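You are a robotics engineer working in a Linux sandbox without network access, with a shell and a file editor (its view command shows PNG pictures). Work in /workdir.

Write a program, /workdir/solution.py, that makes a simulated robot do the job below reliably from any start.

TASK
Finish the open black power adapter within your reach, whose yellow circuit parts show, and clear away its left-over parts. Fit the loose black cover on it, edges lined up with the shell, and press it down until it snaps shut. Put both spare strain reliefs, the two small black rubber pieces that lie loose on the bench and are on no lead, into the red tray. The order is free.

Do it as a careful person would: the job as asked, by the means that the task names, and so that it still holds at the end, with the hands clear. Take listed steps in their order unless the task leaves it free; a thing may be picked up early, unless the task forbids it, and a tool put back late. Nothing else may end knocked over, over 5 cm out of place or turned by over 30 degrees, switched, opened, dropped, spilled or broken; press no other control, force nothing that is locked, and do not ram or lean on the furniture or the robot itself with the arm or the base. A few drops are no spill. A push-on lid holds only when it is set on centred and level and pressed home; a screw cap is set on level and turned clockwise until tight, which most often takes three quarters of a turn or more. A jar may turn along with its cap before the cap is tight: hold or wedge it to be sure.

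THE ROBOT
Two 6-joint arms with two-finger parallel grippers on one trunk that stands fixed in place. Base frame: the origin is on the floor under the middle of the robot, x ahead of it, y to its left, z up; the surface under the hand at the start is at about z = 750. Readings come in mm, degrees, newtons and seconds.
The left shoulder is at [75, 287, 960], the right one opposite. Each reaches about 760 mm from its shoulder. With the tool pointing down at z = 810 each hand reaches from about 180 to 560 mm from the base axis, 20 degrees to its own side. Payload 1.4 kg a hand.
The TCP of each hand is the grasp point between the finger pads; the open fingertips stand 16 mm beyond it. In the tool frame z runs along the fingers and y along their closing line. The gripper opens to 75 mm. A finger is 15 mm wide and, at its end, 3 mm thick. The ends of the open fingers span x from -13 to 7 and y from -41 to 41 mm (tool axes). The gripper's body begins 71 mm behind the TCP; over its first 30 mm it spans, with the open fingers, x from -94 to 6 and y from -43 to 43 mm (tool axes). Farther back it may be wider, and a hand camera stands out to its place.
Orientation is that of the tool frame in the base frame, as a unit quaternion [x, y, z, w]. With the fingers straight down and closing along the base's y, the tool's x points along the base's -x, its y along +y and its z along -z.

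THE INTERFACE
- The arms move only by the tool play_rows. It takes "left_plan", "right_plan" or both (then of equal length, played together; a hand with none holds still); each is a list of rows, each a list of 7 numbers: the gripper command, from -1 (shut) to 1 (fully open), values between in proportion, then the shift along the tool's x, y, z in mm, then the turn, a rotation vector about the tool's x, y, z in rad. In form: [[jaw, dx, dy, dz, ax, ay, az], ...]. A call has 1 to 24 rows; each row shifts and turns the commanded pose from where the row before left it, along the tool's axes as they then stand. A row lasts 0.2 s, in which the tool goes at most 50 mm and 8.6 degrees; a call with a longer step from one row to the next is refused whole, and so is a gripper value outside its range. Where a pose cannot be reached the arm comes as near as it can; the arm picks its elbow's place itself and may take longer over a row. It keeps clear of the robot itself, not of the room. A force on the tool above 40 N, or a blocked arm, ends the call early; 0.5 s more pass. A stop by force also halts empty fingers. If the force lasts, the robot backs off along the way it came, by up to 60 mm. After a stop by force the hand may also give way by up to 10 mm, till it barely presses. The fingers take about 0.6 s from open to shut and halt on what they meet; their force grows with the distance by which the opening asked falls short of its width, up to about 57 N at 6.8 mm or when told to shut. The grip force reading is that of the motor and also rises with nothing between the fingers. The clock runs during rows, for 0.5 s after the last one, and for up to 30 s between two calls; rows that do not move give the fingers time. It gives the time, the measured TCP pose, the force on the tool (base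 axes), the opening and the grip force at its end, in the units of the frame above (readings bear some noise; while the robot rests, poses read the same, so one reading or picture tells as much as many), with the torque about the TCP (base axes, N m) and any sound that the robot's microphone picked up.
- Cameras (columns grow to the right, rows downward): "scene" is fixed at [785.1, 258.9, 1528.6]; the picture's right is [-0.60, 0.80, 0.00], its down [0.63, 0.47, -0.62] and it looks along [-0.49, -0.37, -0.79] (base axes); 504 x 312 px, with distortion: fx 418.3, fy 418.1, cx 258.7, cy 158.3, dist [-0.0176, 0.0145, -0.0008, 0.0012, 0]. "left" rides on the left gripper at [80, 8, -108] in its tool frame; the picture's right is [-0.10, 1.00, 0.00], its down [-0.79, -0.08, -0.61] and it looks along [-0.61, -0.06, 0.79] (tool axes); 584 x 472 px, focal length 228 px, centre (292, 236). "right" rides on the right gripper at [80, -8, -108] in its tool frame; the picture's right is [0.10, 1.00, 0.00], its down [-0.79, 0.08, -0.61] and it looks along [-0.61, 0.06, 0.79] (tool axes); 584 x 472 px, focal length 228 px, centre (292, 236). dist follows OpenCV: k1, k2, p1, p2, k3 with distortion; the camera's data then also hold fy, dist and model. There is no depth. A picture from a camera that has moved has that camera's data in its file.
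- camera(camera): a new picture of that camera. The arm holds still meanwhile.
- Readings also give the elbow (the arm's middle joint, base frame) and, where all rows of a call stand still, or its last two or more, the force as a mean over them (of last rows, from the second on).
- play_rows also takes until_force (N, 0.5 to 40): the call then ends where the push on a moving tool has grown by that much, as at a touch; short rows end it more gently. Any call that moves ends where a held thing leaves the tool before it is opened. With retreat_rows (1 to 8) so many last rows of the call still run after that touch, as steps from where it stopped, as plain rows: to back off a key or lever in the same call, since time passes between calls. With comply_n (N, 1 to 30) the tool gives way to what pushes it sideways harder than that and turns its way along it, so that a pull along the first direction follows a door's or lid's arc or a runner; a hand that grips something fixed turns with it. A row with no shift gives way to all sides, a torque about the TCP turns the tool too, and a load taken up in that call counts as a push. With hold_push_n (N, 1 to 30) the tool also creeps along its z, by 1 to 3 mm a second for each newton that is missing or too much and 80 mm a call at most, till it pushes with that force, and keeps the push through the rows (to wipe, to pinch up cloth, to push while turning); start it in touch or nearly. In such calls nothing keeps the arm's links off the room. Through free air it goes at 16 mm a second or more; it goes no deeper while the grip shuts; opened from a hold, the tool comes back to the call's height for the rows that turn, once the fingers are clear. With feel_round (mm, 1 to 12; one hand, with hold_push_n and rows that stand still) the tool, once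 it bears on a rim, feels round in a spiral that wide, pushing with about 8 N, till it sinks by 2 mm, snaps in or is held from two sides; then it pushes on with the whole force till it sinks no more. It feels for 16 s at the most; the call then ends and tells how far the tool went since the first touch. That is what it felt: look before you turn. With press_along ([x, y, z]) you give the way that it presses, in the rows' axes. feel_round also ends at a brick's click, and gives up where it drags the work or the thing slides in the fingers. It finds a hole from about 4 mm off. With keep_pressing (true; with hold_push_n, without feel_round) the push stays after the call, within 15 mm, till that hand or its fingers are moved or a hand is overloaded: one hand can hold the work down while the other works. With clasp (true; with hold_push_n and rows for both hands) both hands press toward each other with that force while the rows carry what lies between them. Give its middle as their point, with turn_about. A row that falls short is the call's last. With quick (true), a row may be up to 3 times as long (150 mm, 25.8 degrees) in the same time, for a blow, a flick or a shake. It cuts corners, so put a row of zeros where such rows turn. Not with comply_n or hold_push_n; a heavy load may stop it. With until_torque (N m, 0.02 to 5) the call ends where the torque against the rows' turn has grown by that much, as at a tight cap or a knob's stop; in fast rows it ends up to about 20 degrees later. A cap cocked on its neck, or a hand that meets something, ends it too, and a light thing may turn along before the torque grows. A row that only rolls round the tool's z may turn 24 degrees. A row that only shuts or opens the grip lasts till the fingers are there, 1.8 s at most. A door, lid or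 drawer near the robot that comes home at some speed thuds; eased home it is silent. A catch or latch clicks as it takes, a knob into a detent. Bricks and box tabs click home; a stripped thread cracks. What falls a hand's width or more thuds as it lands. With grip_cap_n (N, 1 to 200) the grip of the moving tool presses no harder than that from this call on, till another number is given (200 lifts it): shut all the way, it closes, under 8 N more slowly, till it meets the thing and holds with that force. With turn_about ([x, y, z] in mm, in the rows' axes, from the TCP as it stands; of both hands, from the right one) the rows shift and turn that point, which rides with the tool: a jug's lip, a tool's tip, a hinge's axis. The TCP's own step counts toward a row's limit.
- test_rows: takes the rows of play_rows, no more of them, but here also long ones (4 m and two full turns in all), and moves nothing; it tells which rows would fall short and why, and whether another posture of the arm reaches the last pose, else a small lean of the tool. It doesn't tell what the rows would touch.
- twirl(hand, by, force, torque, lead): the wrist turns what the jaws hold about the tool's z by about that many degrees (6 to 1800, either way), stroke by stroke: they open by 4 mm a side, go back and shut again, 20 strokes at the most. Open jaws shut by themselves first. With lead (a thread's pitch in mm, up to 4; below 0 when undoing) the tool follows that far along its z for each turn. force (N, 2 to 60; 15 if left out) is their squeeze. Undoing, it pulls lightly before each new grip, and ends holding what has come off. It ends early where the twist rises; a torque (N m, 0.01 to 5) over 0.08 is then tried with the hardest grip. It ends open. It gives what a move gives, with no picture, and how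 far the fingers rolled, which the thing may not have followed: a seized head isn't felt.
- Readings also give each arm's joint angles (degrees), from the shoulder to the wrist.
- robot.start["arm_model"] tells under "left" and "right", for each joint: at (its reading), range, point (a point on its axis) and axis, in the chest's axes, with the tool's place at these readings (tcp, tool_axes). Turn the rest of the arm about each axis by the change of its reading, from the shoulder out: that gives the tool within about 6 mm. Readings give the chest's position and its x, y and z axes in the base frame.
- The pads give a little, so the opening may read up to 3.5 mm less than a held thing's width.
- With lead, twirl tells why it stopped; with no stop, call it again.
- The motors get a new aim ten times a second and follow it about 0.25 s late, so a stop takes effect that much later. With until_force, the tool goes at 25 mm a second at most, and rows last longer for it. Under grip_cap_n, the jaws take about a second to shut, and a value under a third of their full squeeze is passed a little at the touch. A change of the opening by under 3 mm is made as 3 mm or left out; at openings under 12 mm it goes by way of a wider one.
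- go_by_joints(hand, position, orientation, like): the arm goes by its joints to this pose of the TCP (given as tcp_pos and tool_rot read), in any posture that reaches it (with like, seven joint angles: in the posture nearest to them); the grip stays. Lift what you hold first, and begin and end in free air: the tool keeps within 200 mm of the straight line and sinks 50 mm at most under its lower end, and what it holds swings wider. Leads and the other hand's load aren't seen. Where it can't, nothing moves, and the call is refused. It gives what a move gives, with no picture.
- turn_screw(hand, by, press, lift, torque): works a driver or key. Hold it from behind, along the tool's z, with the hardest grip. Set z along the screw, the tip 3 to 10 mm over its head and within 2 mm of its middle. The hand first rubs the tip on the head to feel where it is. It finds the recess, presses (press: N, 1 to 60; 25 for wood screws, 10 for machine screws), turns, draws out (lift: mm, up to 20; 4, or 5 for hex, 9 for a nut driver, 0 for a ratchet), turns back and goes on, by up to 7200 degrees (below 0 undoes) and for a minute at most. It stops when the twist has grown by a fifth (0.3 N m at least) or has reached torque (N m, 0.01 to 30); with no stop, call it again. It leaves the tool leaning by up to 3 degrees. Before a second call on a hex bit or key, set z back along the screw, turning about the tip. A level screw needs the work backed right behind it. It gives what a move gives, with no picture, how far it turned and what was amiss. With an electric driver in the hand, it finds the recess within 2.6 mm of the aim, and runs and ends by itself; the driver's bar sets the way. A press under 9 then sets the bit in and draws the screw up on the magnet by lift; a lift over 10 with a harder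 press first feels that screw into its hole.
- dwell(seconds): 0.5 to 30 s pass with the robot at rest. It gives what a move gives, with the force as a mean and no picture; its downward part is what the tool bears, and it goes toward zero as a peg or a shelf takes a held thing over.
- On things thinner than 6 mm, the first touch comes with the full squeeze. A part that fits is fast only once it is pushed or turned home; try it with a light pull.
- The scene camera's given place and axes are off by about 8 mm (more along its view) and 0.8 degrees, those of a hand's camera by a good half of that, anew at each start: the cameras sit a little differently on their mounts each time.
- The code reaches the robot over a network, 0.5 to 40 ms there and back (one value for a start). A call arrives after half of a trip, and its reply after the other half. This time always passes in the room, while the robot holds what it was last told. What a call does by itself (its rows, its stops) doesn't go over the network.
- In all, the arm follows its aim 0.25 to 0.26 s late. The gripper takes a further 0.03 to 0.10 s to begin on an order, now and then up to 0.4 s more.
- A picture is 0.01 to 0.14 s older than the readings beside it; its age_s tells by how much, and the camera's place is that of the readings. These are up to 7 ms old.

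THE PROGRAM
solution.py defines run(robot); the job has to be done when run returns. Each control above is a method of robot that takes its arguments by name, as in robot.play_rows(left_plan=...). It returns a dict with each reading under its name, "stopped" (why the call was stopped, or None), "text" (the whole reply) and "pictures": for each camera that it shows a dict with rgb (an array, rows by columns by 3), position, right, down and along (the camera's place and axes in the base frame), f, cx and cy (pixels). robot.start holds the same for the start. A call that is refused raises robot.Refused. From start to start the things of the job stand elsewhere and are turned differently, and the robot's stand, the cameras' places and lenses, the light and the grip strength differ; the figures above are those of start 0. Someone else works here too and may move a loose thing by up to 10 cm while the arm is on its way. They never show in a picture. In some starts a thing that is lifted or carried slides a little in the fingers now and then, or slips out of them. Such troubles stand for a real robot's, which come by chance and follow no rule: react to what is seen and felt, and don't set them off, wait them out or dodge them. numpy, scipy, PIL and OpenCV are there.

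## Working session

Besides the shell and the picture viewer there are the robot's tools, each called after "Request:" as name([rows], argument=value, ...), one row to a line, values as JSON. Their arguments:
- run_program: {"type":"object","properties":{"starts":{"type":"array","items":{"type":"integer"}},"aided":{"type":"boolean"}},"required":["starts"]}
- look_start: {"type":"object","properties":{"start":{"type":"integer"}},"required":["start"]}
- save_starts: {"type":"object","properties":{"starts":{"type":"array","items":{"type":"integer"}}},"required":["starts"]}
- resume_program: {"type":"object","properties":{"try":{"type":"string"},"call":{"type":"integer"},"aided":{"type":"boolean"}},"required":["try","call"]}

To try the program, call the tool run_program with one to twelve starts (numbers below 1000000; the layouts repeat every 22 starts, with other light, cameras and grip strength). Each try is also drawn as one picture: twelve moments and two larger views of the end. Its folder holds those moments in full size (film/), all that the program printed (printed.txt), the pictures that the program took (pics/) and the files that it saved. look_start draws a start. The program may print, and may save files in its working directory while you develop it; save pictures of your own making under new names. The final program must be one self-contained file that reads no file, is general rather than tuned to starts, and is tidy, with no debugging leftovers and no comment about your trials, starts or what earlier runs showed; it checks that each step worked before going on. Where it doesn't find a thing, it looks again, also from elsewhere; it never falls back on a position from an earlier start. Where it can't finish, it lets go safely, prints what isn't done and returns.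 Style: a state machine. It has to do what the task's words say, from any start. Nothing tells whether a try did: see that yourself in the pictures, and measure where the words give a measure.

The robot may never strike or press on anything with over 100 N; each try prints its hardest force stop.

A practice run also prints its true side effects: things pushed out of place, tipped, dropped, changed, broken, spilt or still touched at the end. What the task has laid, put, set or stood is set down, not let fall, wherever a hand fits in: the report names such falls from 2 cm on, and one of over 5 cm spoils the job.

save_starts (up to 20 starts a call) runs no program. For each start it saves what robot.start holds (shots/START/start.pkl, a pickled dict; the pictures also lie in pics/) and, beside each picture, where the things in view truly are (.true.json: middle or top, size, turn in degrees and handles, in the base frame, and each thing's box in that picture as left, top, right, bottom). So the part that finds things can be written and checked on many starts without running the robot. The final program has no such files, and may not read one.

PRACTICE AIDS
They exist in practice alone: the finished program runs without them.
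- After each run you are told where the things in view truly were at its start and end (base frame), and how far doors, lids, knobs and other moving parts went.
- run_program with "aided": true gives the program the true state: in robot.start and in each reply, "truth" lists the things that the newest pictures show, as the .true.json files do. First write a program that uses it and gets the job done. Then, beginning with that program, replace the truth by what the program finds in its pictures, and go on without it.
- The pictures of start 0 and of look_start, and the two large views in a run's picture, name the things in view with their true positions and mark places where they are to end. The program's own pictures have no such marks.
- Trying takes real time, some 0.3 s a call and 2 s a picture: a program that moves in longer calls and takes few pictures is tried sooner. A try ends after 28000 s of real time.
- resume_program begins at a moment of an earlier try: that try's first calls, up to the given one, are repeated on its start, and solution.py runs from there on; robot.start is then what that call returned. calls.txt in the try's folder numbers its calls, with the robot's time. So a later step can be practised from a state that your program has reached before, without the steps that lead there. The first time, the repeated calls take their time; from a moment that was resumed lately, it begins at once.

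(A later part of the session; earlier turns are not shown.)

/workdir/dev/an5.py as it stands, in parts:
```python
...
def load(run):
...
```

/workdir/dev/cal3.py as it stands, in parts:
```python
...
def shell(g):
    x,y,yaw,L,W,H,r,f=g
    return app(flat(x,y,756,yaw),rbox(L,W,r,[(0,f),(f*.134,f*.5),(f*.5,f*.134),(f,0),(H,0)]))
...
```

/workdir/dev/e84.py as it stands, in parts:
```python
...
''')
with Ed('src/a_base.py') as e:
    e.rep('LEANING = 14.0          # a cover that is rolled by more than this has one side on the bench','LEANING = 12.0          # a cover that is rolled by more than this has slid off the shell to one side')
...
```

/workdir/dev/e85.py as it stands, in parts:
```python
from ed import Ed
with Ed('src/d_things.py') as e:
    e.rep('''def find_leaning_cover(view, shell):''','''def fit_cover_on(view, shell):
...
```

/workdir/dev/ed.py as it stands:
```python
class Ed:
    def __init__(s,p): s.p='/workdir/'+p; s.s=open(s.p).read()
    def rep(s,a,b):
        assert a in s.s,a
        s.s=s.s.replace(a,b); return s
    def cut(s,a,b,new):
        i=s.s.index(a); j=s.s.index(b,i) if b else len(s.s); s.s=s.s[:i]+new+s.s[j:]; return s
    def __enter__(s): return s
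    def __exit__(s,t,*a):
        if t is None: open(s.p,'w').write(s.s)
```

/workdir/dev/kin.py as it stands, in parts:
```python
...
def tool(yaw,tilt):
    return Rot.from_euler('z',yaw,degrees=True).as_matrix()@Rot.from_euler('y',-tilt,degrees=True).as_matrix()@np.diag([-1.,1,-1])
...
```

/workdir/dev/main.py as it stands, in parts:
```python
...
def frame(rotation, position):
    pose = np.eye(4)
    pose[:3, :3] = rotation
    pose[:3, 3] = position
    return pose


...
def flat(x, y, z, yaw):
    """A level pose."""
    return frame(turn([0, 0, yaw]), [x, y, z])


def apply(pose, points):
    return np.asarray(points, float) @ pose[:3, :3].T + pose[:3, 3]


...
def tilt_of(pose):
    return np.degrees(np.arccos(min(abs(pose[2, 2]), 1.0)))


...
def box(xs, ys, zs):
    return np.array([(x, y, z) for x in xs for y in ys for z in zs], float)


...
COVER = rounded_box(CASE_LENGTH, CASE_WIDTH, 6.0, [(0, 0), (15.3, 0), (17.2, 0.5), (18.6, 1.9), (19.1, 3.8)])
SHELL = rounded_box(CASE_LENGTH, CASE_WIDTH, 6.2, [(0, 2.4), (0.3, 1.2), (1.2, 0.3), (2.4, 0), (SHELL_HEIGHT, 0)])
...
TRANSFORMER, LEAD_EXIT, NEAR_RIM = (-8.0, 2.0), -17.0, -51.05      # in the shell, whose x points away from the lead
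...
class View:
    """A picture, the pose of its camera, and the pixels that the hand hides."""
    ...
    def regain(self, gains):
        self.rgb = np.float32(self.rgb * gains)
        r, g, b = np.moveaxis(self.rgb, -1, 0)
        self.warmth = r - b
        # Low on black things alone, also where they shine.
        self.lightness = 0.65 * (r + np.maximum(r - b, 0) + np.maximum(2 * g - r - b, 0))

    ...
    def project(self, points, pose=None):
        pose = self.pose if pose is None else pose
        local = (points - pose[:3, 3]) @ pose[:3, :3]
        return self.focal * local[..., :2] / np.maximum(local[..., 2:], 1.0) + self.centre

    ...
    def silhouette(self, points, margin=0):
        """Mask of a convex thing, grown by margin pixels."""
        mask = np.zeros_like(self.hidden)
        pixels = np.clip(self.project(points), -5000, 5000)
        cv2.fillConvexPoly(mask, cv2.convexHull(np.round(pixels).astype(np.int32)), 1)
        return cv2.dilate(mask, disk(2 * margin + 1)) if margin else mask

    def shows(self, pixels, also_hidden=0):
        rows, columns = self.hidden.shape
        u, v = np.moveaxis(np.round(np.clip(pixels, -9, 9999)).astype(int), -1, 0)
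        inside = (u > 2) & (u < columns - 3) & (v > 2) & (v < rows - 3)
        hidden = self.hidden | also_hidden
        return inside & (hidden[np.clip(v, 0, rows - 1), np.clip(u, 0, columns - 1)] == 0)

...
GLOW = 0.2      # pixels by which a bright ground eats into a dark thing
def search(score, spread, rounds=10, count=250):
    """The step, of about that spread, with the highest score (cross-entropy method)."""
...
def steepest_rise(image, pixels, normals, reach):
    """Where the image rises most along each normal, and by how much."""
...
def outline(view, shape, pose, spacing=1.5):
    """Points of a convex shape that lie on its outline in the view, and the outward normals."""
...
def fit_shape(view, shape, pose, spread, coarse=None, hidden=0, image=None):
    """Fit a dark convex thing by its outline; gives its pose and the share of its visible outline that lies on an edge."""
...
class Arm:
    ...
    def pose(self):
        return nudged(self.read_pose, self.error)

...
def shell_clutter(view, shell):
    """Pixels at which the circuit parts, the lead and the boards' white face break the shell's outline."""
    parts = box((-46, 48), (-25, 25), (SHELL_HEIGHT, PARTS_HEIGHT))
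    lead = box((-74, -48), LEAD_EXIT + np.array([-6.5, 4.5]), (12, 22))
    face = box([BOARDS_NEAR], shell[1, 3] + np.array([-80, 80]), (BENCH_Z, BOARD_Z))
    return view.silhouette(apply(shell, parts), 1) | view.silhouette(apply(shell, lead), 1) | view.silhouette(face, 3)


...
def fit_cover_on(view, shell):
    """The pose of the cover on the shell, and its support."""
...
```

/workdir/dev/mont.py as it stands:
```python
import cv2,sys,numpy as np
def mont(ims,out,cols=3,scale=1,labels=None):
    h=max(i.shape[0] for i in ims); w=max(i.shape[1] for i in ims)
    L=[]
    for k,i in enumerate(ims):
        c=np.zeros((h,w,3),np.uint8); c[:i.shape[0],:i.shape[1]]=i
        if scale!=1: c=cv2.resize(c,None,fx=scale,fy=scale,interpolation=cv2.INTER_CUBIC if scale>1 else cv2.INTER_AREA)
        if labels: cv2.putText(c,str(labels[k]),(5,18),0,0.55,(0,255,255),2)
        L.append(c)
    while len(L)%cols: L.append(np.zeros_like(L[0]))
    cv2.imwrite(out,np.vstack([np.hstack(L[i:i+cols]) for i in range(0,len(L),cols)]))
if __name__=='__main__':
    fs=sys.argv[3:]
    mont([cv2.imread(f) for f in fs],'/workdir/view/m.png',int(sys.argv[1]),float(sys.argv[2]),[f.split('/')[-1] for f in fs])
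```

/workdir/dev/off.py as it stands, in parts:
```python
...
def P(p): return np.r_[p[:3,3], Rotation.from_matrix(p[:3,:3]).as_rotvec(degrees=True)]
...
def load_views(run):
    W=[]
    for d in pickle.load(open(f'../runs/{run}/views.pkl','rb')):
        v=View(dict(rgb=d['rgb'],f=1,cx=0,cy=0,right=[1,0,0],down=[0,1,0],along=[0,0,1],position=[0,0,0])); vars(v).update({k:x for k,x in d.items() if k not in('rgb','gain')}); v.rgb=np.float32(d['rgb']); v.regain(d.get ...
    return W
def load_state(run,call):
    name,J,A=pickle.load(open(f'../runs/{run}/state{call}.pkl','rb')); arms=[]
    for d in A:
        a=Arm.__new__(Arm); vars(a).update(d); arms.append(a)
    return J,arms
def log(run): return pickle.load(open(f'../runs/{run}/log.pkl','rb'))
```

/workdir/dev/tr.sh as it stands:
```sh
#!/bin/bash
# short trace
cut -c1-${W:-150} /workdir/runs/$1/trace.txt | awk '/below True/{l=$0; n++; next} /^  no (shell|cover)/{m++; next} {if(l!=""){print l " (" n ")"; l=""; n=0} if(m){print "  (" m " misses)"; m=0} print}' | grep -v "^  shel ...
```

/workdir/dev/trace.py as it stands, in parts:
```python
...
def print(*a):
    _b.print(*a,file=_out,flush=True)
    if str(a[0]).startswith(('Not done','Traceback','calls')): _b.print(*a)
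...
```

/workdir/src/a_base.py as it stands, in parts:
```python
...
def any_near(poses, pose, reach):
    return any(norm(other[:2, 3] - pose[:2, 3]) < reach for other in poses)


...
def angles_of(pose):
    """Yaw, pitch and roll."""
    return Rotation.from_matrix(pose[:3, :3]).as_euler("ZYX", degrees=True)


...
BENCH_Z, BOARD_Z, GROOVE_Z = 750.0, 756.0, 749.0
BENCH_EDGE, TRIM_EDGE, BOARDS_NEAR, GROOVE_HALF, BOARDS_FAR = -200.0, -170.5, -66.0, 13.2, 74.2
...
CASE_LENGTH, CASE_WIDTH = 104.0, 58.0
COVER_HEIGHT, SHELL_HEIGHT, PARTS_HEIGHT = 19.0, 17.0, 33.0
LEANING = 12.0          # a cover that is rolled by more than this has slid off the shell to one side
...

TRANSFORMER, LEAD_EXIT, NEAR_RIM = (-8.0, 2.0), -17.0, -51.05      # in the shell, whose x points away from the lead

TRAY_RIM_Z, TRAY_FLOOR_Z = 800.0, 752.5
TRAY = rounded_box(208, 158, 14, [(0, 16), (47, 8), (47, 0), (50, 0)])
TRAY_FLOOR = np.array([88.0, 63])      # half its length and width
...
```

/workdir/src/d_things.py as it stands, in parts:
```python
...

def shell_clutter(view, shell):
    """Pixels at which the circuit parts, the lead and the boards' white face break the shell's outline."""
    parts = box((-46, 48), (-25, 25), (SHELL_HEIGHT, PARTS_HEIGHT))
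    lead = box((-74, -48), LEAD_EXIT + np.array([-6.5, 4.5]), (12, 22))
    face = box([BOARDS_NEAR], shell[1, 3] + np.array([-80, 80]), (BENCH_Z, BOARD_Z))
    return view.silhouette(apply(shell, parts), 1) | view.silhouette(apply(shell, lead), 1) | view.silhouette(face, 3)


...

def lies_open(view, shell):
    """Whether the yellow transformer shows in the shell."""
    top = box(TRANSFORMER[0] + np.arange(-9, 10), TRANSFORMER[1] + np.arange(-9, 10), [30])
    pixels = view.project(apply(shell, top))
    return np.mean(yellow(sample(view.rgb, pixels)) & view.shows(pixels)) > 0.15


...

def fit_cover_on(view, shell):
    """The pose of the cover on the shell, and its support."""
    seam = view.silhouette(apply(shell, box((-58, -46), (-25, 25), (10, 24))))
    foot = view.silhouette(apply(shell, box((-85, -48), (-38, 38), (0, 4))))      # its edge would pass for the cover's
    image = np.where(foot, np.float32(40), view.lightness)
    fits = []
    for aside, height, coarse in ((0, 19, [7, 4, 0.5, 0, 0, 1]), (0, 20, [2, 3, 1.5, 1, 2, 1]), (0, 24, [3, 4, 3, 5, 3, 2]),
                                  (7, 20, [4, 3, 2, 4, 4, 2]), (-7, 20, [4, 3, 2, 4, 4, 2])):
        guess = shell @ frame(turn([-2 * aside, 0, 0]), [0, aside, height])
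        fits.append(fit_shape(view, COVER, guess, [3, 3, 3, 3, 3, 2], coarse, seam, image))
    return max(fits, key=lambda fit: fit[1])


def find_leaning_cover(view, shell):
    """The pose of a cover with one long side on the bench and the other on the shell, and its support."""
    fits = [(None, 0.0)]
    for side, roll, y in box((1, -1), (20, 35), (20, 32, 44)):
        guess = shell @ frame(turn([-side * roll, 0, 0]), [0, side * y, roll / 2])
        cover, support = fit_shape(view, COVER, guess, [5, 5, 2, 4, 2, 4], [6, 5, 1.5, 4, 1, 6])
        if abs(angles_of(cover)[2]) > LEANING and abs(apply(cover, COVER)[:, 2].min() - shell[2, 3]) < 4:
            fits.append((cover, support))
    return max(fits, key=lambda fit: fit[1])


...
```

```bash
cd /workdir; W=120 dev/tr.sh 081_start259 140 | sed -n '24,100p'
```

```text
== square_cover #190
  grip 58.0
  #213 on shell [ 5.  -0.6 20.2 -2.2 -3.9  0. ] truth [-0.   0.  22.5] yaw 0 tilt 4 | adapter [525.0, 47.0] -133 0
== grip_cover #213
  #218 on shell [ 4.9  2.  20.3 -0.5 -4.   0.1] truth [-0.   0.  22.5] yaw 0 tilt 4 | adapter [525.0, 47.0] -133 0
  #220 on shell [ 4.2  2.  20.6 -0.1 -3.6  0.1] truth [-0.   0.  22.5] yaw 0 tilt 4 | adapter [525.0, 47.0] -133 0
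  grip 57.8
  seeming [-19.2  67.  756.3  -0.    0.2   2. ]
== lay_cover_aside #237
  feel True tip z 760.3
== find_adapter #269
== approach_shell #273
== tuck_wire #277
== tuck_wire #299
== grip_cover #301
  grip 57.5
  seeming [-16.2  67.2 755.8   0.   -0.2   1.8]
== line_up_cover #318
   #320 play_rows: stopped in row 6 (left hand): the held thing left the tool; the commanded pose is now the measured on
== find_adapter #321
== grip_cover #325
  creep failed [ -2.9  -0.6 -15.1  -0.1   1.1   0. ] F-3.4
  seeming [-15.4  68.1 755.8   0.   -0.2   1.3]
== find_adapter #353
== grip_cover #357
  creep failed [ -1.3   1.7 -15.5  -0.2   0.4  -0.1] F-1.8
  seeming [-10.1  68.6 755.8   0.   -0.2   0. ]
== find_adapter #377
== grip_cover #381
  creep failed [ -5.3   0.2 -14.4  -0.1   1.6   0.1] F-3.0
  seeming [ -8.   69.4 755.8  -0.   -0.2  -1. ]
== find_adapter #407
== grip_cover #411
  creep failed [-4.5 -2.3 -9.8 -0.6  1.5 -0.1] F3.0
  grip 60.0
  seeming [ -2.8  69.7 755.4   0.    0.1  -2.3]
== line_up_cover #460
  #463 below False rel [-9.2 -1.8 30.3 -0.1  2.3  0.3] shell (-2.8 69.7 755.4 y-2.3)
== lay_cover_aside #463
  creep failed [ 4.9  0.8  5.   0.1 -1.6  0. ] F-3.2
  feel True tip z 766.5
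== find_adapter #513
== grip_cover #517
  creep failed [ -5.    1.2 -17.2   0.8   1.3   0.3] F-1.6
  seeming [ -4.9  71.5 755.4  -0.    0.1   8.3]
== find_adapter #539
== grip_cover #543
  creep failed [ -4.9   1.  -16.2   0.7   1.2   0.3] F-2.1
  seeming [ -0.   72.1 755.4  -0.    0.1   7.3]
== find_adapter #564
== grip_cover #568
  creep failed [ -3.8  -2.  -15.8  -0.2   1.5  -0.1] F-3.0
  seeming [  1.6  72.5 755.4  -0.    0.1   7.4]
== find_adapter #591
== grip_cover #595
  creep failed [ -5.8  -0.8 -17.4   0.    1.5   0.2] F-2.6
  seeming [  1.2  73.3 755.4  -0.    0.1   7.6]
== find_adapter #616
== grip_cover #620
  creep failed [ -4.6  -0.4 -15.8  -0.3   1.3   0.1] F-2.3
  seeming [  2.2  71.6 755.4  -0.    0.1   7.6]
== find_adapter #642
== grip_cover #646
  creep failed [ -4.5  -0.8 -16.5  -0.1   1.1   0.1] F-3.4
  seeming [  2.2  72.6 755.4  -0.    0.1   7.8]
== find_adapter #667
== grip_cover #671
  creep failed [ -6.1   0.  -15.9   0.4   1.9   0.3] F-1.5
  seeming [  5.8  69.7 755.4  -0.    0.1   8.1]
== find_adapter #690
== grip_cover #694
  creep failed [ -3.4  -1.8 -17.4  -0.2   0.3  -0.1] F-2.8
  seeming [ 10.6  69.4 755.4  -0.    0.1   6.9]
== find_adapter #707
== grip_cover #711
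  grip 57.5
  seeming [ 13.2  69.8 755.6  -0.    0.1   6.3]
```

```bash
cd /workdir/dev; cat > t92.py <<'E'
from off import *
import re
run=sys.argv[1]
L=log(run); txt=open(f'../runs/{run}/trace.txt').read().split('\n'); last=None; out=[]
def tr(c):
    T={t['name']:t for t in L[c][2].get('truth',[])}; a=T.get('closed power adapter'); k=T.get('adapter cover')
    if not(a and k): return None
    return apply(inv(flat(*a['centre'][:2],765.5,a['yaw']+90)),k['centre'])
rows=[]
for l in txt:
    m=re.search(r'seeming \[(.*?)\]',l)
    if m: se=np.array(m[1].split(),float); rows=[]
    m=re.search(r'#(\d+) below True rel \[(.*?)\]',l)
    if m:
        c=int(m[1]); t=tr(c); r=np.array(m[2].split(),float)
        if t is not None: rows.append(np.r_[t-r[:3],r[2]]); lean=tilt_of(frame(Rotation.from_quat(L[c-1][2]['left_tool_rot']).as_matrix(),0))
    if 'on shell' in l and rows:
        R_=np.array(rows); hi=R_[R_[:,3]>33]; lo=R_[R_[:,3]<30]
        print(run[9:],'lean %2d seem z%+.1f p%+.1f'%(lean,se[2]-756,se[4]),'high',hi[:,:3].mean(0),len(hi),'low',lo[:,:3].mean(0),len(lo)); rows=[]
E
for s in 264 265 266 267 268 269 270 271 274 275; do python t92.py 094_start$s 2>&1 | tail -5; done;  for s in 254 255 256 257 258 259 260 261 262 263; do python t92.py 081_start$s 2>&1 | tail -3; done
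```

```text
264 lean 30 seem z-1.3 p+0.4 high [-0.8 -1.   0.4] 5 low [-1.1 -0.6  0.7] 1
265 lean 43 seem z-2.7 p-0.4 high [ 1.1 -0.2 -0.5] 4 low [ 2.   0.7 -1. ] 1
265 lean 36 seem z-0.9 p-0.1 high [-2.2 -0.9  1.1] 7 low [-2.1 -1.3  1.5] 1
265 lean 41 seem z-1.4 p+0.1 high [-1.4 -0.4  0.7] 7 low [-1.3  0.2  0.7] 3
265 lean 45 seem z-2.0 p+0.2 high [-0.5  0.7  0.4] 7 low [-0.6  0.2 -0.1] 5
266 lean 29 seem z-1.8 p-0.0 high [-1.2 -0.2 -0.1] 2 low [-1.5 -0.1  0. ] 1
267 lean 27 seem z-1.3 p+0.2 high [-0.4 -0.5  0.2] 4 low [-0.6  0.   0.3] 1
268 lean 11 seem z-1.9 p-0.0 high [-0.4  0.1  0.4] 3 low [-0.2 -0.4  0.4] 1
269 lean 29 seem z-2.2 p+0.3 high [-1.9 -0.4  0.6] 2 low [-1.  -0.9  0.5] 3
270 lean 25 seem z-0.3 p+0.3 high [-1.9 -0.2  1.5] 2 low [-2.  -0.9  1.3] 2
271 lean 31 seem z-1.4 p-0.2 high [-1.3 -0.5  0.2] 2 low [-1.4 -0.8  0.2] 3
274 lean 28 seem z-2.1 p+0.0 high [-1.1 -1.   0.2] 2 low [-0.6 -1.1 -0.3] 1
275 lean 26 seem z-1.6 p+0.0 high [-1.8 -0.6  0.4] 2 low [-1.8 -0.7  0.4] 1
numpy/_core/_methods.py:136: RuntimeWarning: invalid value encountered in divide
  ret = um.true_divide(
254 lean 14 seem z-1.2 p+0.2 high [-0.3 -0.5  0.2] 2 low [nan nan nan] 0
255 lean 37 seem z+0.3 p-1.2 high [-1.4  0.4  0.3] 2 low [-0.9  0.5  0.1] 2
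256 lean 31 seem z-1.4 p+0.1 high [-1.1 -0.8  0.2] 2 low [-1.  -0.2  0.8] 1
257 lean 34 seem z-0.1 p+0.1 high [-0.3 -0.2 -0.1] 2 low [-0.7  0.1  0. ] 1
258 lean 17 seem z-1.3 p+0.1 high [-0.3  0.1  0.6] 2 low [-0.6  0.3  0.4] 1
259 lean 34 seem z+0.3 p+0.2 high [-1.4 -0.6  1. ] 3 low [-2.1  0.1  0.7] 1
259 lean 30 seem z-0.4 p+0.1 high [-1.6 -0.1  0.6] 4 low [-1.4 -0.6  0.3] 6
259 lean 32 seem z-0.7 p+0.1 high [-0.7 -0.9  0.2] 2 low [-0.6 -0.4  0.1] 3
260 lean 22 seem z-1.7 p+0.1 high [-1.  -0.5  0.5] 4 low [-0.6 -0.2  0.1] 1
261 lean 28 seem z-0.8 p+0.1 high [-1.3 -0.2  0.2] 3 low [-1.4 -0.3  0. ] 1
numpy/_core/_methods.py:136: RuntimeWarning: invalid value encountered in divide
  ret = um.true_divide(
262 lean 11 seem z-1.1 p-0.0 high [-0.6 -0.1  0.4] 6 low [nan nan nan] 0
263 lean 34 seem z-1.0 p-0.2 high [-0.9 -0.2  0.2] 4 low [-1.   0.1  0.5] 1
```

```bash
cd /workdir/dev; cat > t93.py <<'E'
from off import *
import re,os
run=sys.argv[1]
L=log(run); txt=open(f'../runs/{run}/trace.txt').read().split('\n')
def tr(c):
    T={t['name']:t for t in L[c][2].get('truth',[])}; a=T.get('closed power adapter'); k=T.get('adapter cover')
    if not(a and k): return None
    return apply(inv(flat(*a['centre'][:2],765.5,a['yaw']+90)),k['centre'])
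rows=[];keep=[];g=0
for l in txt:
    m=re.search(r'seeming \[(.*?)\]',l)
    if m: se=np.array(m[1].split(),float); rows=[]; g+=1
    m=re.search(r'#(\d+) below True rel \[(.*?)\]',l)
    if m:
        c=int(m[1]); t=tr(c); r=np.array(m[2].split(),float)
        if t is not None: rows.append((run[9:]+'_%d'%g,c,t,r,se))
    if 'on shell' in l and rows: keep+=rows[:2]+rows[2:][-3:]; rows=[]
del L
W={v.call:v for v in load_views(run)}
D=[]
for n,c,t,r,se in keep:
    d={k:x for k,x in vars(W[c]).items() if k not in('warmth','lightness')}; d['rgb']=np.float16(d['rgb']); D.append((n,c,t,r,se,d))
os.makedirs('../view/below',exist_ok=True); pickle.dump(D,open('../view/below/%s.pkl'%run,'wb'))
E
for s in 264 265 266 267 268 269 270 271 274 275; do python t93.py 094_start$s 2>&1 | tail -2; done;  for s in 254 255 256 257 258 259 260 261 262 263; do python t93.py 081_start$s 2>&1 | tail -2; done
cat > t94.py <<'E'
from off import *
import glob
def views():
    for f in sorted(glob.glob('../view/below/*.pkl')):
        for n,c,t,r,se,d in pickle.load(open(f,'rb')):
            v=View.__new__(View); vars(v).update(d); v.rgb=np.float32(d['rgb']); v.regain(1); yield n,c,t,r,se,v
def excess(v,shape,pose,hidden,xmax=-30,zmin=2):
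    p,n=outline(v,shape,pose,0.7); px=v.project(apply(pose,p)); ok=v.shows(px,hidden)&(abs(n[:,0])>0.75)&(p[:,0]<xmax)&(p[:,2]>zmin)
    e,rise=steepest_rise(v.lightness,px[ok],n[ok],2.5); r=np.sum((e-px[ok])*n[ok],1)/abs(n[ok][:,0]); side=p[ok][:,1]>0
    out=[np.median(r[(side==s)&(rise>18)]) if np.sum((side==s)&(rise>18))>3 else np.nan for s in (0,1)]
    mid=apply(pose,p[ok].mean(0)); ray=mid-v.pose[:3,3]; depth=ray@v.pose[:3,2]; w=58*v.focal/depth
    return sum(out), -sum(out)/w*ray, ok.sum()
if __name__=='__main__':
    G={}
    for n,c,t,r,se,v in views():
        cov=v.tool@v.held; hid=v.silhouette(apply(cov,COVER),2)
        es,ds,ns=excess(v,SHELL,v.shell,hid|shell_clutter(v,v.shell)); ec,dc,nc=excess(v,COVER,cov,0)
        G.setdefault(n,[]).append(np.r_[(t-r[:3])[[0,2]],es,ec,ds[[0,2]],dc[[0,2]],ns,nc,se[2]-756])
    A=[]
    np.set_printoptions(precision=2)
    for n,R_ in G.items():
        R_=np.array(R_); m=np.nanmean(R_,0); A.append(m); print(n,'dx %+.1f dz %+.1f | es %+.2f (%.2f) ec %+.2f | shell %s cover %s pred %+.1f n %d %d'%(m[0],m[1],m[2],np.nanstd(R_[:,2]),m[3],m[4:6],m[6:8],m[6]-m[4],m[8],m[9]))
    A=np.array(A); pickle.dump(A,open('../view/A.pkl','wb'))
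    for name,cols in (('none',[]),('shell',[4]),('both',[4,6]),('seem',[10]),('all',[4,6,10])):
        X=np.c_[A[:,cols],np.ones(len(A))]; b=np.linalg.lstsq(X,A[:,0],rcond=None)[0]; print(name,b,np.std(A[:,0]-X@b).round(2))
E
python t94.py 2>&1 | tail -32
```

```text
254_2 dx -0.3 dz +0.2 | es -1.37 (0.35) ec -0.21 | shell [ 0.71 -1.83] cover [ 0.09 -0.16] pred -0.6 n 26 70
255_1 dx -1.1 dz +0.2 | es -1.12 (0.23) ec -0.57 | shell [ 0.82 -0.62] cover [ 0.37 -0.16] pred -0.4 n 54 77
256_1 dx -1.1 dz +0.4 | es -1.37 (0.22) ec -0.65 | shell [ 1.09 -1.2 ] cover [ 0.45 -0.33] pred -0.6 n 48 81
257_1 dx -0.5 dz -0.1 | es -0.72 (0.15) ec -0.38 | shell [ 0.62 -0.55] cover [ 0.3  -0.16] pred -0.3 n 56 80
258_1 dx -0.4 dz +0.6 | es -0.86 (0.34) ec -0.34 | shell [ 0.62 -1.05] cover [ 0.22 -0.26] pred -0.4 n 40 73
259_1 dx -1.6 dz +0.9 | es -1.65 (0.42) ec -0.25 | shell [ 1.4  -1.29] cover [ 0.19 -0.11] pred -1.2 n 58 86
259_16 dx -1.5 dz +0.5 | es -2.07 (0.09) ec -0.61 | shell [ 1.7  -1.71] cover [ 0.45 -0.3 ] pred -1.2 n 52 81
259_18 dx -0.6 dz +0.1 | es -1.74 (0.15) ec -0.52 | shell [ 1.42 -1.41] cover [ 0.4  -0.25] pred -1.0 n 55 84
260_1 dx -1.0 dz +0.4 | es -1.25 (0.21) ec -0.25 | shell [ 0.96 -1.38] cover [ 0.17 -0.17] pred -0.8 n 43 75
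261_1 dx -1.3 dz +0.2 | es -1.03 (0.12) ec -0.36 | shell [ 0.9  -0.97] cover [ 0.29 -0.2 ] pred -0.6 n 52 82
262_1 dx -0.6 dz +0.3 | es -1.36 (0.29) ec -0.27 | shell [ 0.74 -1.93] cover [ 0.13 -0.23] pred -0.6 n 25 67
263_1 dx -0.9 dz +0.2 | es -1.42 (0.11) ec -0.81 | shell [ 1.1  -1.15] cover [ 0.54 -0.35] pred -0.6 n 55 80
264_1 dx -0.9 dz +0.4 | es -1.25 (0.25) ec -0.73 | shell [ 0.95 -1.17] cover [ 0.5 -0.4] pred -0.4 n 56 81
265_1 dx +1.3 dz -0.6 | es +2.09 (0.46) ec -0.31 | shell [-2.03  1.38] cover [ 0.27 -0.11] pred +2.3 n 56 74
265_3 dx -2.0 dz +1.3 | es -2.08 (0.12) ec -0.12 | shell [ 1.94 -1.74] cover [ 0.1  -0.05] pred -1.8 n 59 82
265_5 dx -1.2 dz +0.6 | es -1.90 (0.25) ec -0.56 | shell [ 1.7  -1.24] cover [ 0.47 -0.21] pred -1.2 n 59 75
265_7 dx -0.4 dz +0.0 | es -1.52 (0.66) ec -0.57 | shell [ 1.51 -0.95] cover [ 0.49 -0.17] pred -1.0 n 55 75
266_1 dx -1.3 dz -0.0 | es -1.41 (0.18) ec -0.71 | shell [ 1.01 -1.15] cover [ 0.46 -0.32] pred -0.6 n 53 85
267_1 dx -0.5 dz +0.2 | es -0.78 (0.22) ec -0.36 | shell [ 0.6 -0.8] cover [ 0.25 -0.23] pred -0.3 n 50 80
268_2 dx -0.4 dz +0.4 | es -1.63 (0.20) ec -0.10 | shell [ 0.75 -1.95] cover [ 0.04 -0.07] pred -0.7 n 25 70
269_1 dx -1.4 dz +0.5 | es -1.35 (0.20) ec -0.39 | shell [ 1.16 -1.37] cover [ 0.31 -0.25] pred -0.9 n 44 79
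270_1 dx -1.9 dz +1.4 | es -2.50 (0.42) ec -0.45 | shell [ 1.63 -2.36] cover [ 0.27 -0.26] pred -1.4 n 42 79
271_1 dx -1.4 dz +0.2 | es -1.07 (0.11) ec -0.78 | shell [ 0.86 -0.8 ] cover [ 0.58 -0.35] pred -0.3 n 51 82
274_1 dx -1.0 dz +0.1 | es -1.02 (0.34) ec -0.63 | shell [ 0.94 -0.92] cover [ 0.53 -0.34] pred -0.4 n 55 81
275_1 dx -1.8 dz +0.4 | es -1.53 (0.18) ec -0.60 | shell [ 1.23 -1.34] cover [ 0.44 -0.31] pred -0.8 n 51 79
none [-0.95] 0.68
shell [-0.78 -0.19] 0.38
both [-0.78 -0.21 -0.13] 0.38
seem [-0.39 -1.42] 0.61
all [-0.73 -0.3  -0.1  -0.27] 0.37
```

```bash
cd /workdir/dev; cat > t95.py <<'E'
from off import *
import re,os
run=sys.argv[1]; D=[]
txt=open(f'../runs/{run}/trace.txt').read(); W={v.call:v for v in load_views(run)}
states=sorted((int(c),n) for n,c in re.findall(r'== (\w+) #(\d+)',txt))
for m in re.finditer(r'#(\d+) on shell (\[.*?\]|None) truth \[(.*?)\] yaw (\S+) tilt (\d+)',txt):
    c=int(m[1]); st=max(s for s in states if s[0]<c); J,_=load_state(run,st[0]); v=W[c]
    d={k:x for k,x in vars(v).items() if k not in('warmth','lightness')}; d['rgb']=np.float16(d['rgb'])
    D.append((run[9:],c,d,J['shell'],np.r_[np.array(m[3].split(),float),int(m[4]),int(m[5])],st[1]))
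os.makedirs('../view/on',exist_ok=True); pickle.dump(D,open('../view/on/%s.pkl'%run,'wb'))
E
for s in 264 265 266 267 268 269 270 271 274 275; do python t95.py 094_start$s 2>&1 | tail -2; done;  for s in 254 255 256 257 258 259 260 261 262 263; do python t95.py 081_start$s 2>&1 | tail -2; done
cat > t96.py <<'E'
from off import *
import glob
def views(pat='*'):
    for f in sorted(glob.glob('../view/on/%s.pkl'%pat)):
        for n,c,d,sh,t,st in pickle.load(open(f,'rb')):
            v=View.__new__(View); vars(v).update(d); v.rgb=np.float32(d['rgb']); v.regain(1); yield n,c,v,sh,t,st
def end_fit(v,sh):
    hidden=v.silhouette(apply(sh,box((-50,60),(-36,36),(15,42))))|v.silhouette(apply(sh,box((-74,-48),LEAD_EXIT+np.array([-6.5,4.5]),(12,22))),1)
    return fit_shape(v,SHELL,sh,[3,4,0,0,0,1],[5,4,0,0,0,0],hidden)
if __name__=='__main__':
    out=[]
    for n,c,v,sh,t,st in views():
        s2,sup=end_fit(v,sh); cov,su=fit_cover_on(v,s2); r=P(inv(s2)@cov)
        out.append((n,c,st,P(inv(sh)@s2),sup,r,su,t))
    pickle.dump(out,open('../view/B.pkl','wb'))
    for n,c,st,d,sup,r,su,t in out:
        if n in('265','259','266','270') or abs(r[0]-t[0]-1)>3 or sup<0.5: print(n,c,st[:5],'shell',d[[0,1,5]],'%.2f'%sup,'cover',r,'%.2f'%su,'T',t)
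    E_=np.array([r[:3]-t[:3] for n,c,st,d,sup,r,su,t in out]); print(len(E_),np.median(E_,0),np.percentile(E_,[5,95],axis=0))
E
time python t96.py 2>&1 | tail -90
```

```text
254 169 squar shell [ 4.6  0.8 -0.1] 1.00 cover [-3.9 -2.3 19.1 -0.2 -0.1  0.2] 0.89 T [-0.   0.  19.5  0.   0. ]
256 147 check shell [-0.6 -2.7 -0.8] 0.71 cover [ 4.3  1.9 18.6  0.4 -0.1  0.9] 0.85 T [-0.   0.  19.5  0.   0. ]
258 223 check shell [ 4.   2.8 -0.1] 1.00 cover [-2.8 -1.9 17.7  0.2  0.4 -0. ] 0.88 T [ 0.   0.  18.5  0.   0. ]
259 120 check shell [ 0.6 -0.9 -1.3] 0.84 cover [-0.8  1.3 22.2  0.4 -1.3  1.5] 0.87 T [-2.8  0.1 23.5  0.   1. ]
259 151 squar shell [ 1.1 -1.8 -0.9] 0.72 cover [-0.8  1.  21.8  0.1 -1.4  0.8] 0.87 T [-2.8  0.1 23.5  0.   1. ]
259 190 check shell [ 4.6 -0.9 -0.2] 1.00 cover [ 1.4 -0.8 20.3 -1.  -2.8  0. ] 0.85 T [ 0.7 -0.7 22.5  0.   3. ]
259 213 squar shell [ 4.2 -2.  -0.3] 0.98 cover [ 1.3 -0.2 20.5 -2.7 -3.   0.3] 0.89 T [-0.   0.  22.5  0.   4. ]
259 218 grip_ shell [ 4.3  1.7 -0.2] 0.97 cover [ 1.2  0.1 20.6 -2.4 -3.1  0.4] 0.85 T [-0.   0.  22.5  0.   4. ]
259 220 grip_ shell [ 3.7  1.5 -0.1] 1.00 cover [ 1.4  0.2 20.8 -2.1 -2.6  0.3] 0.82 T [-0.   0.  22.5  0.   4. ]
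259 885 check shell [ 0.7 -0.8  0.3] 0.88 cover [-0.8 -1.1 22.6 -3.6 -3.  -0.7] 0.73 T [-2.2 -0.5 23.5 -1.   1. ]
259 912 squar shell [ 0.9 -0.5  0.4] 0.94 cover [-1.4  0.3 22.2 -0.7 -1.4 -0.4] 0.76 T [-2.2 -0.5 23.5 -1.   1. ]
259 942 check shell [ 3.6 -0.3  0.6] 1.00 cover [ 5.  -1.7 20.3 -3.  -1.8 -1.3] 0.66 T [ 1.9 -2.3 22.5 -1.   6. ]
259 965 squar shell [9.2 1.9 0.9] 1.00 cover [ 2.7 -1.  21.3 -6.5 -4.6 -1.6] 0.70 T [ 1.4 -0.1 22.5 -2.   4. ]
259 970 grip_ shell [ 9.3  0.6 -0. ] 0.00 cover [ 2.6 -0.3 21.5 -8.3 -4.7 -0.7] 0.76 T [ 1.4 -0.1 22.5 -2.   4. ]
259 972 grip_ shell [9.2 1.1 1. ] 1.00 cover [ 2.5 -1.  21.6 -5.3 -4.5 -1.9] 0.64 T [ 1.4 -0.1 22.5 -2.   4. ]
259 974 grip_ shell [9.1 2.9 0.9] 1.00 cover [ 2.3 -0.7 21.6 -6.  -4.1 -1.6] 0.73 T [ 1.4 -0.1 22.5 -2.   4. ]
259 1112 check shell [ 0.5 -1.1  0.2] 0.90 cover [-0.2 -0.8 23.7 -3.9 -4.5 -1.4] 0.62 T [-0.8 -0.6 23.5  0.   1. ]
259 1129 squar shell [ 0.6 -1.4  0.1] 0.89 cover [-0.8 -0.2 22.5 -3.4 -2.1 -1. ] 0.80 T [-2.2 -0.5 23.5 -1.   1. ]
259 1164 check shell [ 4.2 -0.5  0.5] 1.00 cover [ 3.  -1.8 18.6 -5.5 -1.5 -2.6] 0.63 T [ 2.7 -1.7 19.5 -2.   1. ]
259 1181 squar shell [ 4.  -2.4  0.8] 0.88 cover [  0.3  -0.9  22.5 -16.9   0.6  -3.1] 0.65 T [ 0.8  0.6 19.5 -3.   1. ]
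259 1208 check shell [ 7.4 -0.4  1.1] 1.00 cover [ 4.4  0.2 17.2 -1.2 -2.1 -4.5] 0.69 T [ 1.4 -0.2 19.5 -5.   2. ]
259 1212 find_ shell [6.8 0.9 0.3] 1.00 cover [  0.3  -0.6  23.5 -18.9   1.9  -2.9] 0.61 T [ 1.4 -0.2 19.5 -5.   2. ]
259 1213 check shell [6.8 0.7 0.3] 0.97 cover [  0.2  -0.2  23.1 -18.1   2.9  -2.4] 0.61 T [ 1.4 -0.2 19.5 -5.   2. ]
259 1216 find_ shell [6.8 0.9 0.4] 1.00 cover [ 2.2 -0.  20.6 -9.5 -0.9 -3.6] 0.67 T [ 1.4 -0.2 19.5 -5.   2. ]
259 1217 check shell [6.8 0.8 0.3] 1.00 cover [  0.7  -0.6  23.5 -18.8   1.6  -2.7] 0.68 T [ 1.4 -0.2 19.5 -5.   2. ]
262 266 check shell [ 3.7  2.9 -0.2] 0.98 cover [-2.7 -1.6 18.9  0.2  0.2 -0. ] 0.87 T [-0.   0.  19.5  0.   0. ]
265 130 check shell [-1.5 -2.1 -0.9] 0.99 cover [ 2.7  0.6 20.8 -1.   2.8  0.1] 0.81 T [ 2.8 -0.1 20.5 -1.   2. ]
265 152 squar shell [-1.4 -2.6 -0.8] 0.95 cover [ 3.1  0.7 20.5 -0.6  2.7 -0.1] 0.90 T [ 2.8 -0.1 20.5 -1.   2. ]
265 182 check shell [-1.5 -2.  -0.9] 0.62 cover [ 9.8  0.7 17.9  0.3  0.3 -0.3] 0.88 T [ 7.7 -1.  17.5 -1.   0. ]
265 213 squar shell [-9.8 -1.6 -0.5] 0.76 cover [ 9.3  1.4 18.  -0.2 -0.1  0.5] 0.88 T [ 7.8  0.6 17.5  0.   0. ]
265 250 check shell [-1.7  1.   0.6] 1.00 cover [ 7.8  0.2 17.9 -0.5 -0.2  0.2] 0.88 T [ 7.8  0.6 17.5  0.   0. ]
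265 273 squar shell [-8.  -1.1 -0.1] 1.00 cover [ 7.6 -0.1 18.   0.6  0.3 -0.2] 0.79 T [ 7.8  0.6 17.5  0.   0. ]
265 310 check shell [-5.  -0.2 -0.4] 1.00 cover [ 8.2  0.3 17.5  0.  -0.4  0.6] 0.89 T [ 8.5  0.  17.5  1.   0. ]
265 329 squar shell [-8.4 -1.6 -0.5] 1.00 cover [ 7.8 -0.2 18.1 -0.   0.1  0.6] 0.79 T [ 8.5  0.  17.5  1.   0. ]
265 369 check shell [-3.5  1.  -0.8] 0.98 cover [ 8.   0.  17.7  0.6  0.2  1. ] 0.81 T [ 7.8  0.7 17.5  2.   0. ]
265 374 grip_ shell [-8.   2.8 -0.9] 0.96 cover [ 7.4  0.  18.1  1.2  0.   1.1] 0.85 T [ 7.8  0.7 17.5  2.   0. ]
265 376 grip_ shell [-8.3  1.1 -0.9] 1.00 cover [ 8.3 -0.2 18.3 -0.5  0.2  1.1] 0.71 T [ 7.8  0.7 17.5  2.   0. ]
265 516 check shell [ 1.  -0.4  0.6] 0.92 cover [-0.7  0.  21.6  0.5 -0.8 -0.8] 0.83 T [-2.1 -0.7 23.5 -1.   1. ]
265 531 squar shell [ 0.8 -0.8  0.7] 0.94 cover [-0.7  0.3 21.7 -0.  -0.9 -0.6] 0.76 T [-2.1 -0.7 23.5 -1.   1. ]
265 563 check shell [ 5.3 -0.1  0.1] 1.00 cover [ 2.  -0.9 20.  -2.4 -2.9 -2.7] 0.89 T [ 0.  -1.4 22.5 -3.   4. ]
265 577 squar shell [ 4.9 -3.9  0.3] 0.86 cover [ 1.9 -0.  20.3 -2.3 -2.3 -2.2] 0.72 T [-0.   0.  21.5 -2.   4. ]
265 622 check shell [5.7 1.9 1.5] 1.00 cover [ 2.1  0.3 21.4 -0.7 -7.5 -2.1] 0.72 T [-0.7  0.7 21.5 -2.   4. ]
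265 647 squar shell [4.9 0.4 0.8] 1.00 cover [ 2.8  0.4 21.5 -0.9 -5.4 -1.2] 0.79 T [-0.7 -0.7 21.5 -2.   4. ]
265 727 check shell [10.5 -0.5  0. ] 0.00 cover [ 3.3  0.3 20.6 -0.9 -6.1 -1.2] 0.71 T [-0.   0.  21.5 -2.   4. ]
265 732 grip_ shell [10.7 -0.2  0. ] 0.00 cover [ 2.3  0.2 20.5 -1.3 -6.7 -1.4] 0.71 T [-0.   0.  21.5 -2.   4. ]
265 734 grip_ shell [9.6 2.3 0.5] 1.00 cover [ 4.2  0.1 20.9 -1.6 -3.5 -1.5] 0.82 T [-0.   0.  21.5 -2.   4. ]
265 736 grip_ shell [9.8 1.8 0.5] 1.00 cover [ 3.9  0.1 21.1 -1.3 -3.5 -1.4] 0.87 T [-0.   0.  21.5 -2.   4. ]
265 946 check shell [ 0.7 -2.1 -0.5] 0.87 cover [ 8.2  0.9 21.8 -0.1 -1.5  0.2] 0.68 T [-0.1  1.4 21.5  1.   6. ]
265 957 squar shell [ 1.1 -2.1 -0.8] 0.88 cover [ 3.2 -1.5 22.4 -0.8 -2.6 -2. ] 0.65 T [ 0.   0.  20.5  0.   2. ]
265 1006 check shell [10.6  2.6  0. ] 0.00 cover [11.3 -3.1 18.2 -0.8  1.7 -3.3] 0.63 T [ 0.8 -0.6 20.5  0.   2. ]
265 1011 grip_ shell [10.1  3.8 -1.1] 0.57 cover [ 6.8 -0.7 19.5 -0.8  0.1 -1.7] 0.67 T [ 0.8 -0.6 20.5  0.   2. ]
265 1013 grip_ shell [ 9.4  4.3 -1. ] 0.81 cover [ 1.9 -1.  20.9 -0.1 -0.9 -2.1] 0.82 T [ 0.8 -0.6 20.5  0.   2. ]
265 1015 grip_ shell [ 9.8  3.3 -1.5] 0.78 cover [ 2.8 -0.4 20.7 -0.7 -0.8 -1.2] 0.69 T [ 0.8 -0.6 20.5  0.   2. ]
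265 1184 check shell [ 0.3 -2.9 -0.4] 0.92 cover [-0.1 -0.1 24.2  5.2 -1.5 -0.3] 0.77 T [-2.8 -0.3 23.5  1.   1. ]
265 1196 squar shell [ 0.5 -3.5 -0.2] 0.95 cover [ 0.4 -0.9 24.4 -1.3 -3.5 -0.9] 0.73 T [-2.2  0.4 23.5  1.   1. ]
265 1237 check shell [ 6.4  0.5 -0.3] 1.00 cover [ 4.3 -1.2 22.3 -1.9 -1.4 -1.1] 0.90 T [ 1.6 -1.2 23.5  0.   1. ]
265 1242 grip_ shell [ 6.3  3.  -0.4] 0.92 cover [ 4.4 -0.8 21.6 -1.6 -1.9 -0.7] 0.88 T [ 1.6 -1.2 23.5  0.   1. ]
265 1244 grip_ shell [ 5.8  3.1 -0.3] 0.96 cover [ 2.6 -0.7 23.2 -1.2 -2.3 -0.9] 0.82 T [ 1.6 -1.2 23.5  0.   1. ]
266 108 check shell [-0.1 -1.5 -1.1] 0.78 cover [ 1.1  0.7 21.8 -3.4 -3.   1. ] 0.86 T [-1.4  0.  22.5  0.   4. ]
266 139 squar shell [-0.1 -1.  -0.5] 0.81 cover [ 1.7  1.9 21.1  5.7 -3.   0.6] 0.74 T [-0.7  0.7 20.5  0.   3. ]
266 173 check shell [ 7.8 -0.   0.1] 1.00 cover [ 1.1  0.1 18.6  0.4 -1.6 -0.1] 0.80 T [ 1.4 -0.  19.5  0.   0. ]
266 205 squar shell [-1.  -0.4  0.2] 1.00 cover [ 0.6  0.2 18.4  0.3 -0.3 -0.2] 0.81 T [-0.   0.  19.5  0.   0. ]
266 243 check shell [0.5 0.5 0.2] 0.94 cover [ 0.4  0.1 17.1 -0.2 -0.3 -0.2] 0.88 T [-0.   0.  18.5  0.   0. ]
268 156 squar shell [3.9 3.3 0.1] 0.98 cover [-3.  -1.6 19.1  0.1 -0.2  0.2] 0.81 T [ 0.   0.  19.5  0.   0. ]
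268 185 check shell [ 2.2  0.5 -0.2] 0.98 cover [-2.1 -1.1 17.9 -0.7 -0.1  0.2] 0.85 T [-0.   0.  18.5  0.   0. ]
270 122 check shell [ 0.3 -1.3 -0.8] 0.79 cover [ 1.2  1.4 20.7 -2.7 -3.3  0.8] 0.92 T [-1.4  0.  22.5  0.   4. ]
270 155 squar shell [ 0.5 -1.6 -0.6] 0.57 cover [ 1.2  1.  20.5 -3.3 -2.9  0.5] 0.88 T [-1.4  0.  22.5  0.   4. ]
270 187 check shell [ 6. -1. -1.] 1.00 cover [ 0.9 -0.2 17.7  0.  -0.3 -0.6] 0.91 T [ 0.7 -0.7 19.5  0.   0. ]
270 213 squar shell [-0.7 -1.5  0.1] 0.88 cover [ 1.2  0.2 17.5 -1.  -0.4  0. ] 0.84 T [ 0.   0.  19.5  0.   0. ]
270 244 check shell [-0.8 -0.   0.2] 0.86 cover [ 0.5 -0.  16.1 -0.2 -0.1 -0.2] 0.88 T [ 0.   0.  18.5  0.   0. ]
132 [ 1.   0.2 -0.8] [[-1.2 -1.4 -2.1]
 [ 3.6  1.7  0.9]]
real	0m57.822s
user	0m57.674s
sys	0m0.285s
```

```bash
cd /workdir; rm -rf src_094; cp -r src src_094; cd dev; python - <<'E'
from ed import Ed
with Ed('src/d_things.py') as e:
    e.rep('''def shell_clutter(view, shell):
    """Pixels at which the circuit parts, the lead and the boards' white face break the shell's outline."""
    parts = box((-46, 48), (-25, 25), (SHELL_HEIGHT, PARTS_HEIGHT))
    lead = box((-74, -48), LEAD_EXIT + np.array([-6.5, 4.5]), (12, 22))
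    face = box([BOARDS_NEAR], shell[1, 3] + np.array([-80, 80]), (BENCH_Z, BOARD_Z))
    return view.silhouette(apply(shell, parts), 1) | view.silhouette(apply(shell, lead), 1) | view.silhouette(face, 3)
''','''def shell_clutter(view, shell):
    """Pixels at which the circuit parts, the lead and the boards' white face break the shell's outline."""
    face = box([BOARDS_NEAR], shell[1, 3] + np.array([-80, 80]), (BENCH_Z, BOARD_Z))
    return view.silhouette(apply(shell, PARTS), 1) | view.silhouette(apply(shell, LEAD), 1) | view.silhouette(face, 3)
''')
    e.rep('''def lies_open(view, shell):''','''def ranged(view, shell, hidden):
    """The shell, shifted along the line of sight to its near rim toward where its end would show as wide as it does."""
    points, normals = outline(view, SHELL, shell, 0.7)
    pixels = view.project(apply(shell, points))
    edges, rise = steepest_rise(view.lightness, pixels, normals, 2.5)
    usable = view.shows(pixels, hidden | shell_clutter(view, shell)) & (rise > 18) & (abs(normals[:, 0]) > 0.75)
    flanks = [usable & (points[:, 0] < -30) & (side * points[:, 1] > 0) & (points[:, 2] > 2) for side in (1, -1)]
    if min(map(np.sum, flanks)) < 4:
        return shell
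    outward = np.sum((edges - pixels) * normals, axis=1)
    excess = sum(np.median(outward[flank] / abs(normals[flank, 0])) + GLOW for flank in flanks)
    sight = apply(shell, [NEAR_RIM, 0, SHELL_HEIGHT]) - view.pose[:3, 3]
    width = CASE_WIDTH * view.focal / (sight @ view.pose[:3, 2])
    return frame(shell[:3, :3], shell[:3, 3] - 0.7 * excess / width * sight)


def lies_open(view, shell):''')
    e.rep('''def fit_cover_on(view, shell):''','''def fit_covered_shell(view, shell):
    """Fit the shell by the end that shows under the cover."""
    cover = box((-50, 60), (-36, 36), (15, 42))
    hidden = view.silhouette(apply(shell, cover)) | view.silhouette(apply(shell, LEAD), 1)
    return fit_shape(view, SHELL, shell, [3, 4, 0, 0, 0, 1], [5, 4, 0, 0, 0, 0], hidden)


def fit_cover_on(view, shell):''')
    e.rep('''        if abs(angles_of(cover)[2]) > LEANING and abs(apply(cover, COVER)[:, 2].min() - shell[2, 3]) < 4:
''','''        grounded = abs(apply(cover, COVER)[:, 2].min() - shell[2, 3]) < 4
        if grounded and abs(angles_of(cover)[2]) > LEANING and any_near([shell], cover, CASE_WIDTH):
''')
with Ed('src/a_base.py') as e:
    e.rep('''      # in the shell, whose x points away from the lead
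''','''      # in the shell, whose x points away from the lead
PARTS = box((-46, 48), (-25, 25), (SHELL_HEIGHT, PARTS_HEIGHT))
LEAD = box((-74, -48), (LEAD_EXIT - 6.5, LEAD_EXIT + 4.5), (12, 22))
''')
E
./build.sh trace.py; cat > t97.py <<'E'
from t94 import *
G={}; z=None; prev=None
for n,c,t,r,se,v in views():
    cov=v.tool@v.held; hid=v.silhouette(apply(cov,COVER),2); sh=v.shell
    if n==prev:
        sight=apply(sh,[NEAR_RIM,0,SHELL_HEIGHT])-v.pose[:3,3]; sh=frame(sh[:3,:3],sh[:3,3]+sight*(z-sh[2,3])/sight[2])
    sh=ranged(v,sh,hid); z=sh[2,3]; prev=n; m=P(inv(sh)@cov)
    G.setdefault(n,[]).append(np.r_[t-m[:3],m[2]])
A=[]
for n,R_ in G.items():
    R_=np.array(R_); A.append(R_[1:,:3].mean(0)); print(n,R_[:,0],'y %.1f z %.1f'%tuple(A[-1][1:]))
A=np.array(A); np.set_printoptions(precision=2); print(A.mean(0),A.std(0))
E
python t97.py
```

```text
1931 solution.py
254_2 [ 0.5 -0.2] y -1.3 z -0.7
255_1 [-1.  -0.8 -0.7 -0. ] y 0.6 z -0.2
256_1 [-0.5 -0.7 -0.2] y -0.7 z -0.4
257_1 [-0.  -0.4 -0.3] y 0.6 z -0.3
258_1 [-0.2 -0.1 -0.1] y -0.4 z -0.0
259_1 [-0.2 -0.7 -0.5 -1. ] y -0.7 z -0.2
259_16 [-0.8 -0.6 -0.2 -0.  -0. ] y -0.7 z -0.8
259_18 [0.3 0.2 0.4 0.4 0.3] y -1.3 z -0.9
260_1 [-0.5 -0.8 -0.7 -0.4  0.2] y -0.6 z -0.6
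261_1 [-1.  -0.5 -1.  -0.8] y -0.3 z -0.5
262_1 [ 0.5 -0.1 -0.3 -0.  -0.5] y -0.1 z -1.1
263_1 [ 0.4 -0.4 -0.4 -0.8 -0.2] y 0.1 z -0.5
264_1 [-0.  -0.7 -0.3 -0.3 -0.3] y -1.0 z -0.2
265_1 [-0.1 -0.9 -1.  -1.1 -0.7] y -0.1 z 0.6
265_3 [-1.1 -0.5 -1.2 -0.1 -0.4] y -1.7 z 0.0
265_5 [ 0.1 -0.4 -0.4  0.4  0.5] y -0.6 z -0.2
265_7 [1.2 1.  0.5 0.9 0.4] y -0.5 z -0.7
266_1 [-0.9 -0.5 -0.8] y -0.6 z -0.8
267_1 [-0.4 -0.1  0.  -0.4 -0.2] y -0.4 z -0.2
268_2 [ 0.2 -0.2 -0.1  0.4] y -0.3 z -1.1
269_1 [-1.2 -1.6  0.1 -0.2 -0.1] y -1.0 z -0.5
270_1 [-1.4 -0.6 -0.5 -0.6] y -0.8 z -0.4
271_1 [-0.7 -1.2 -0.8 -0.7 -1.1] y -1.0 z -0.3
274_1 [-1.  -0.7  0.1] y -1.4 z -0.6
275_1 [-1.1 -1.3 -0.7] y -0.1 z -0.6
[-0.37 -0.56 -0.45] [0.38 0.55 0.37]
```

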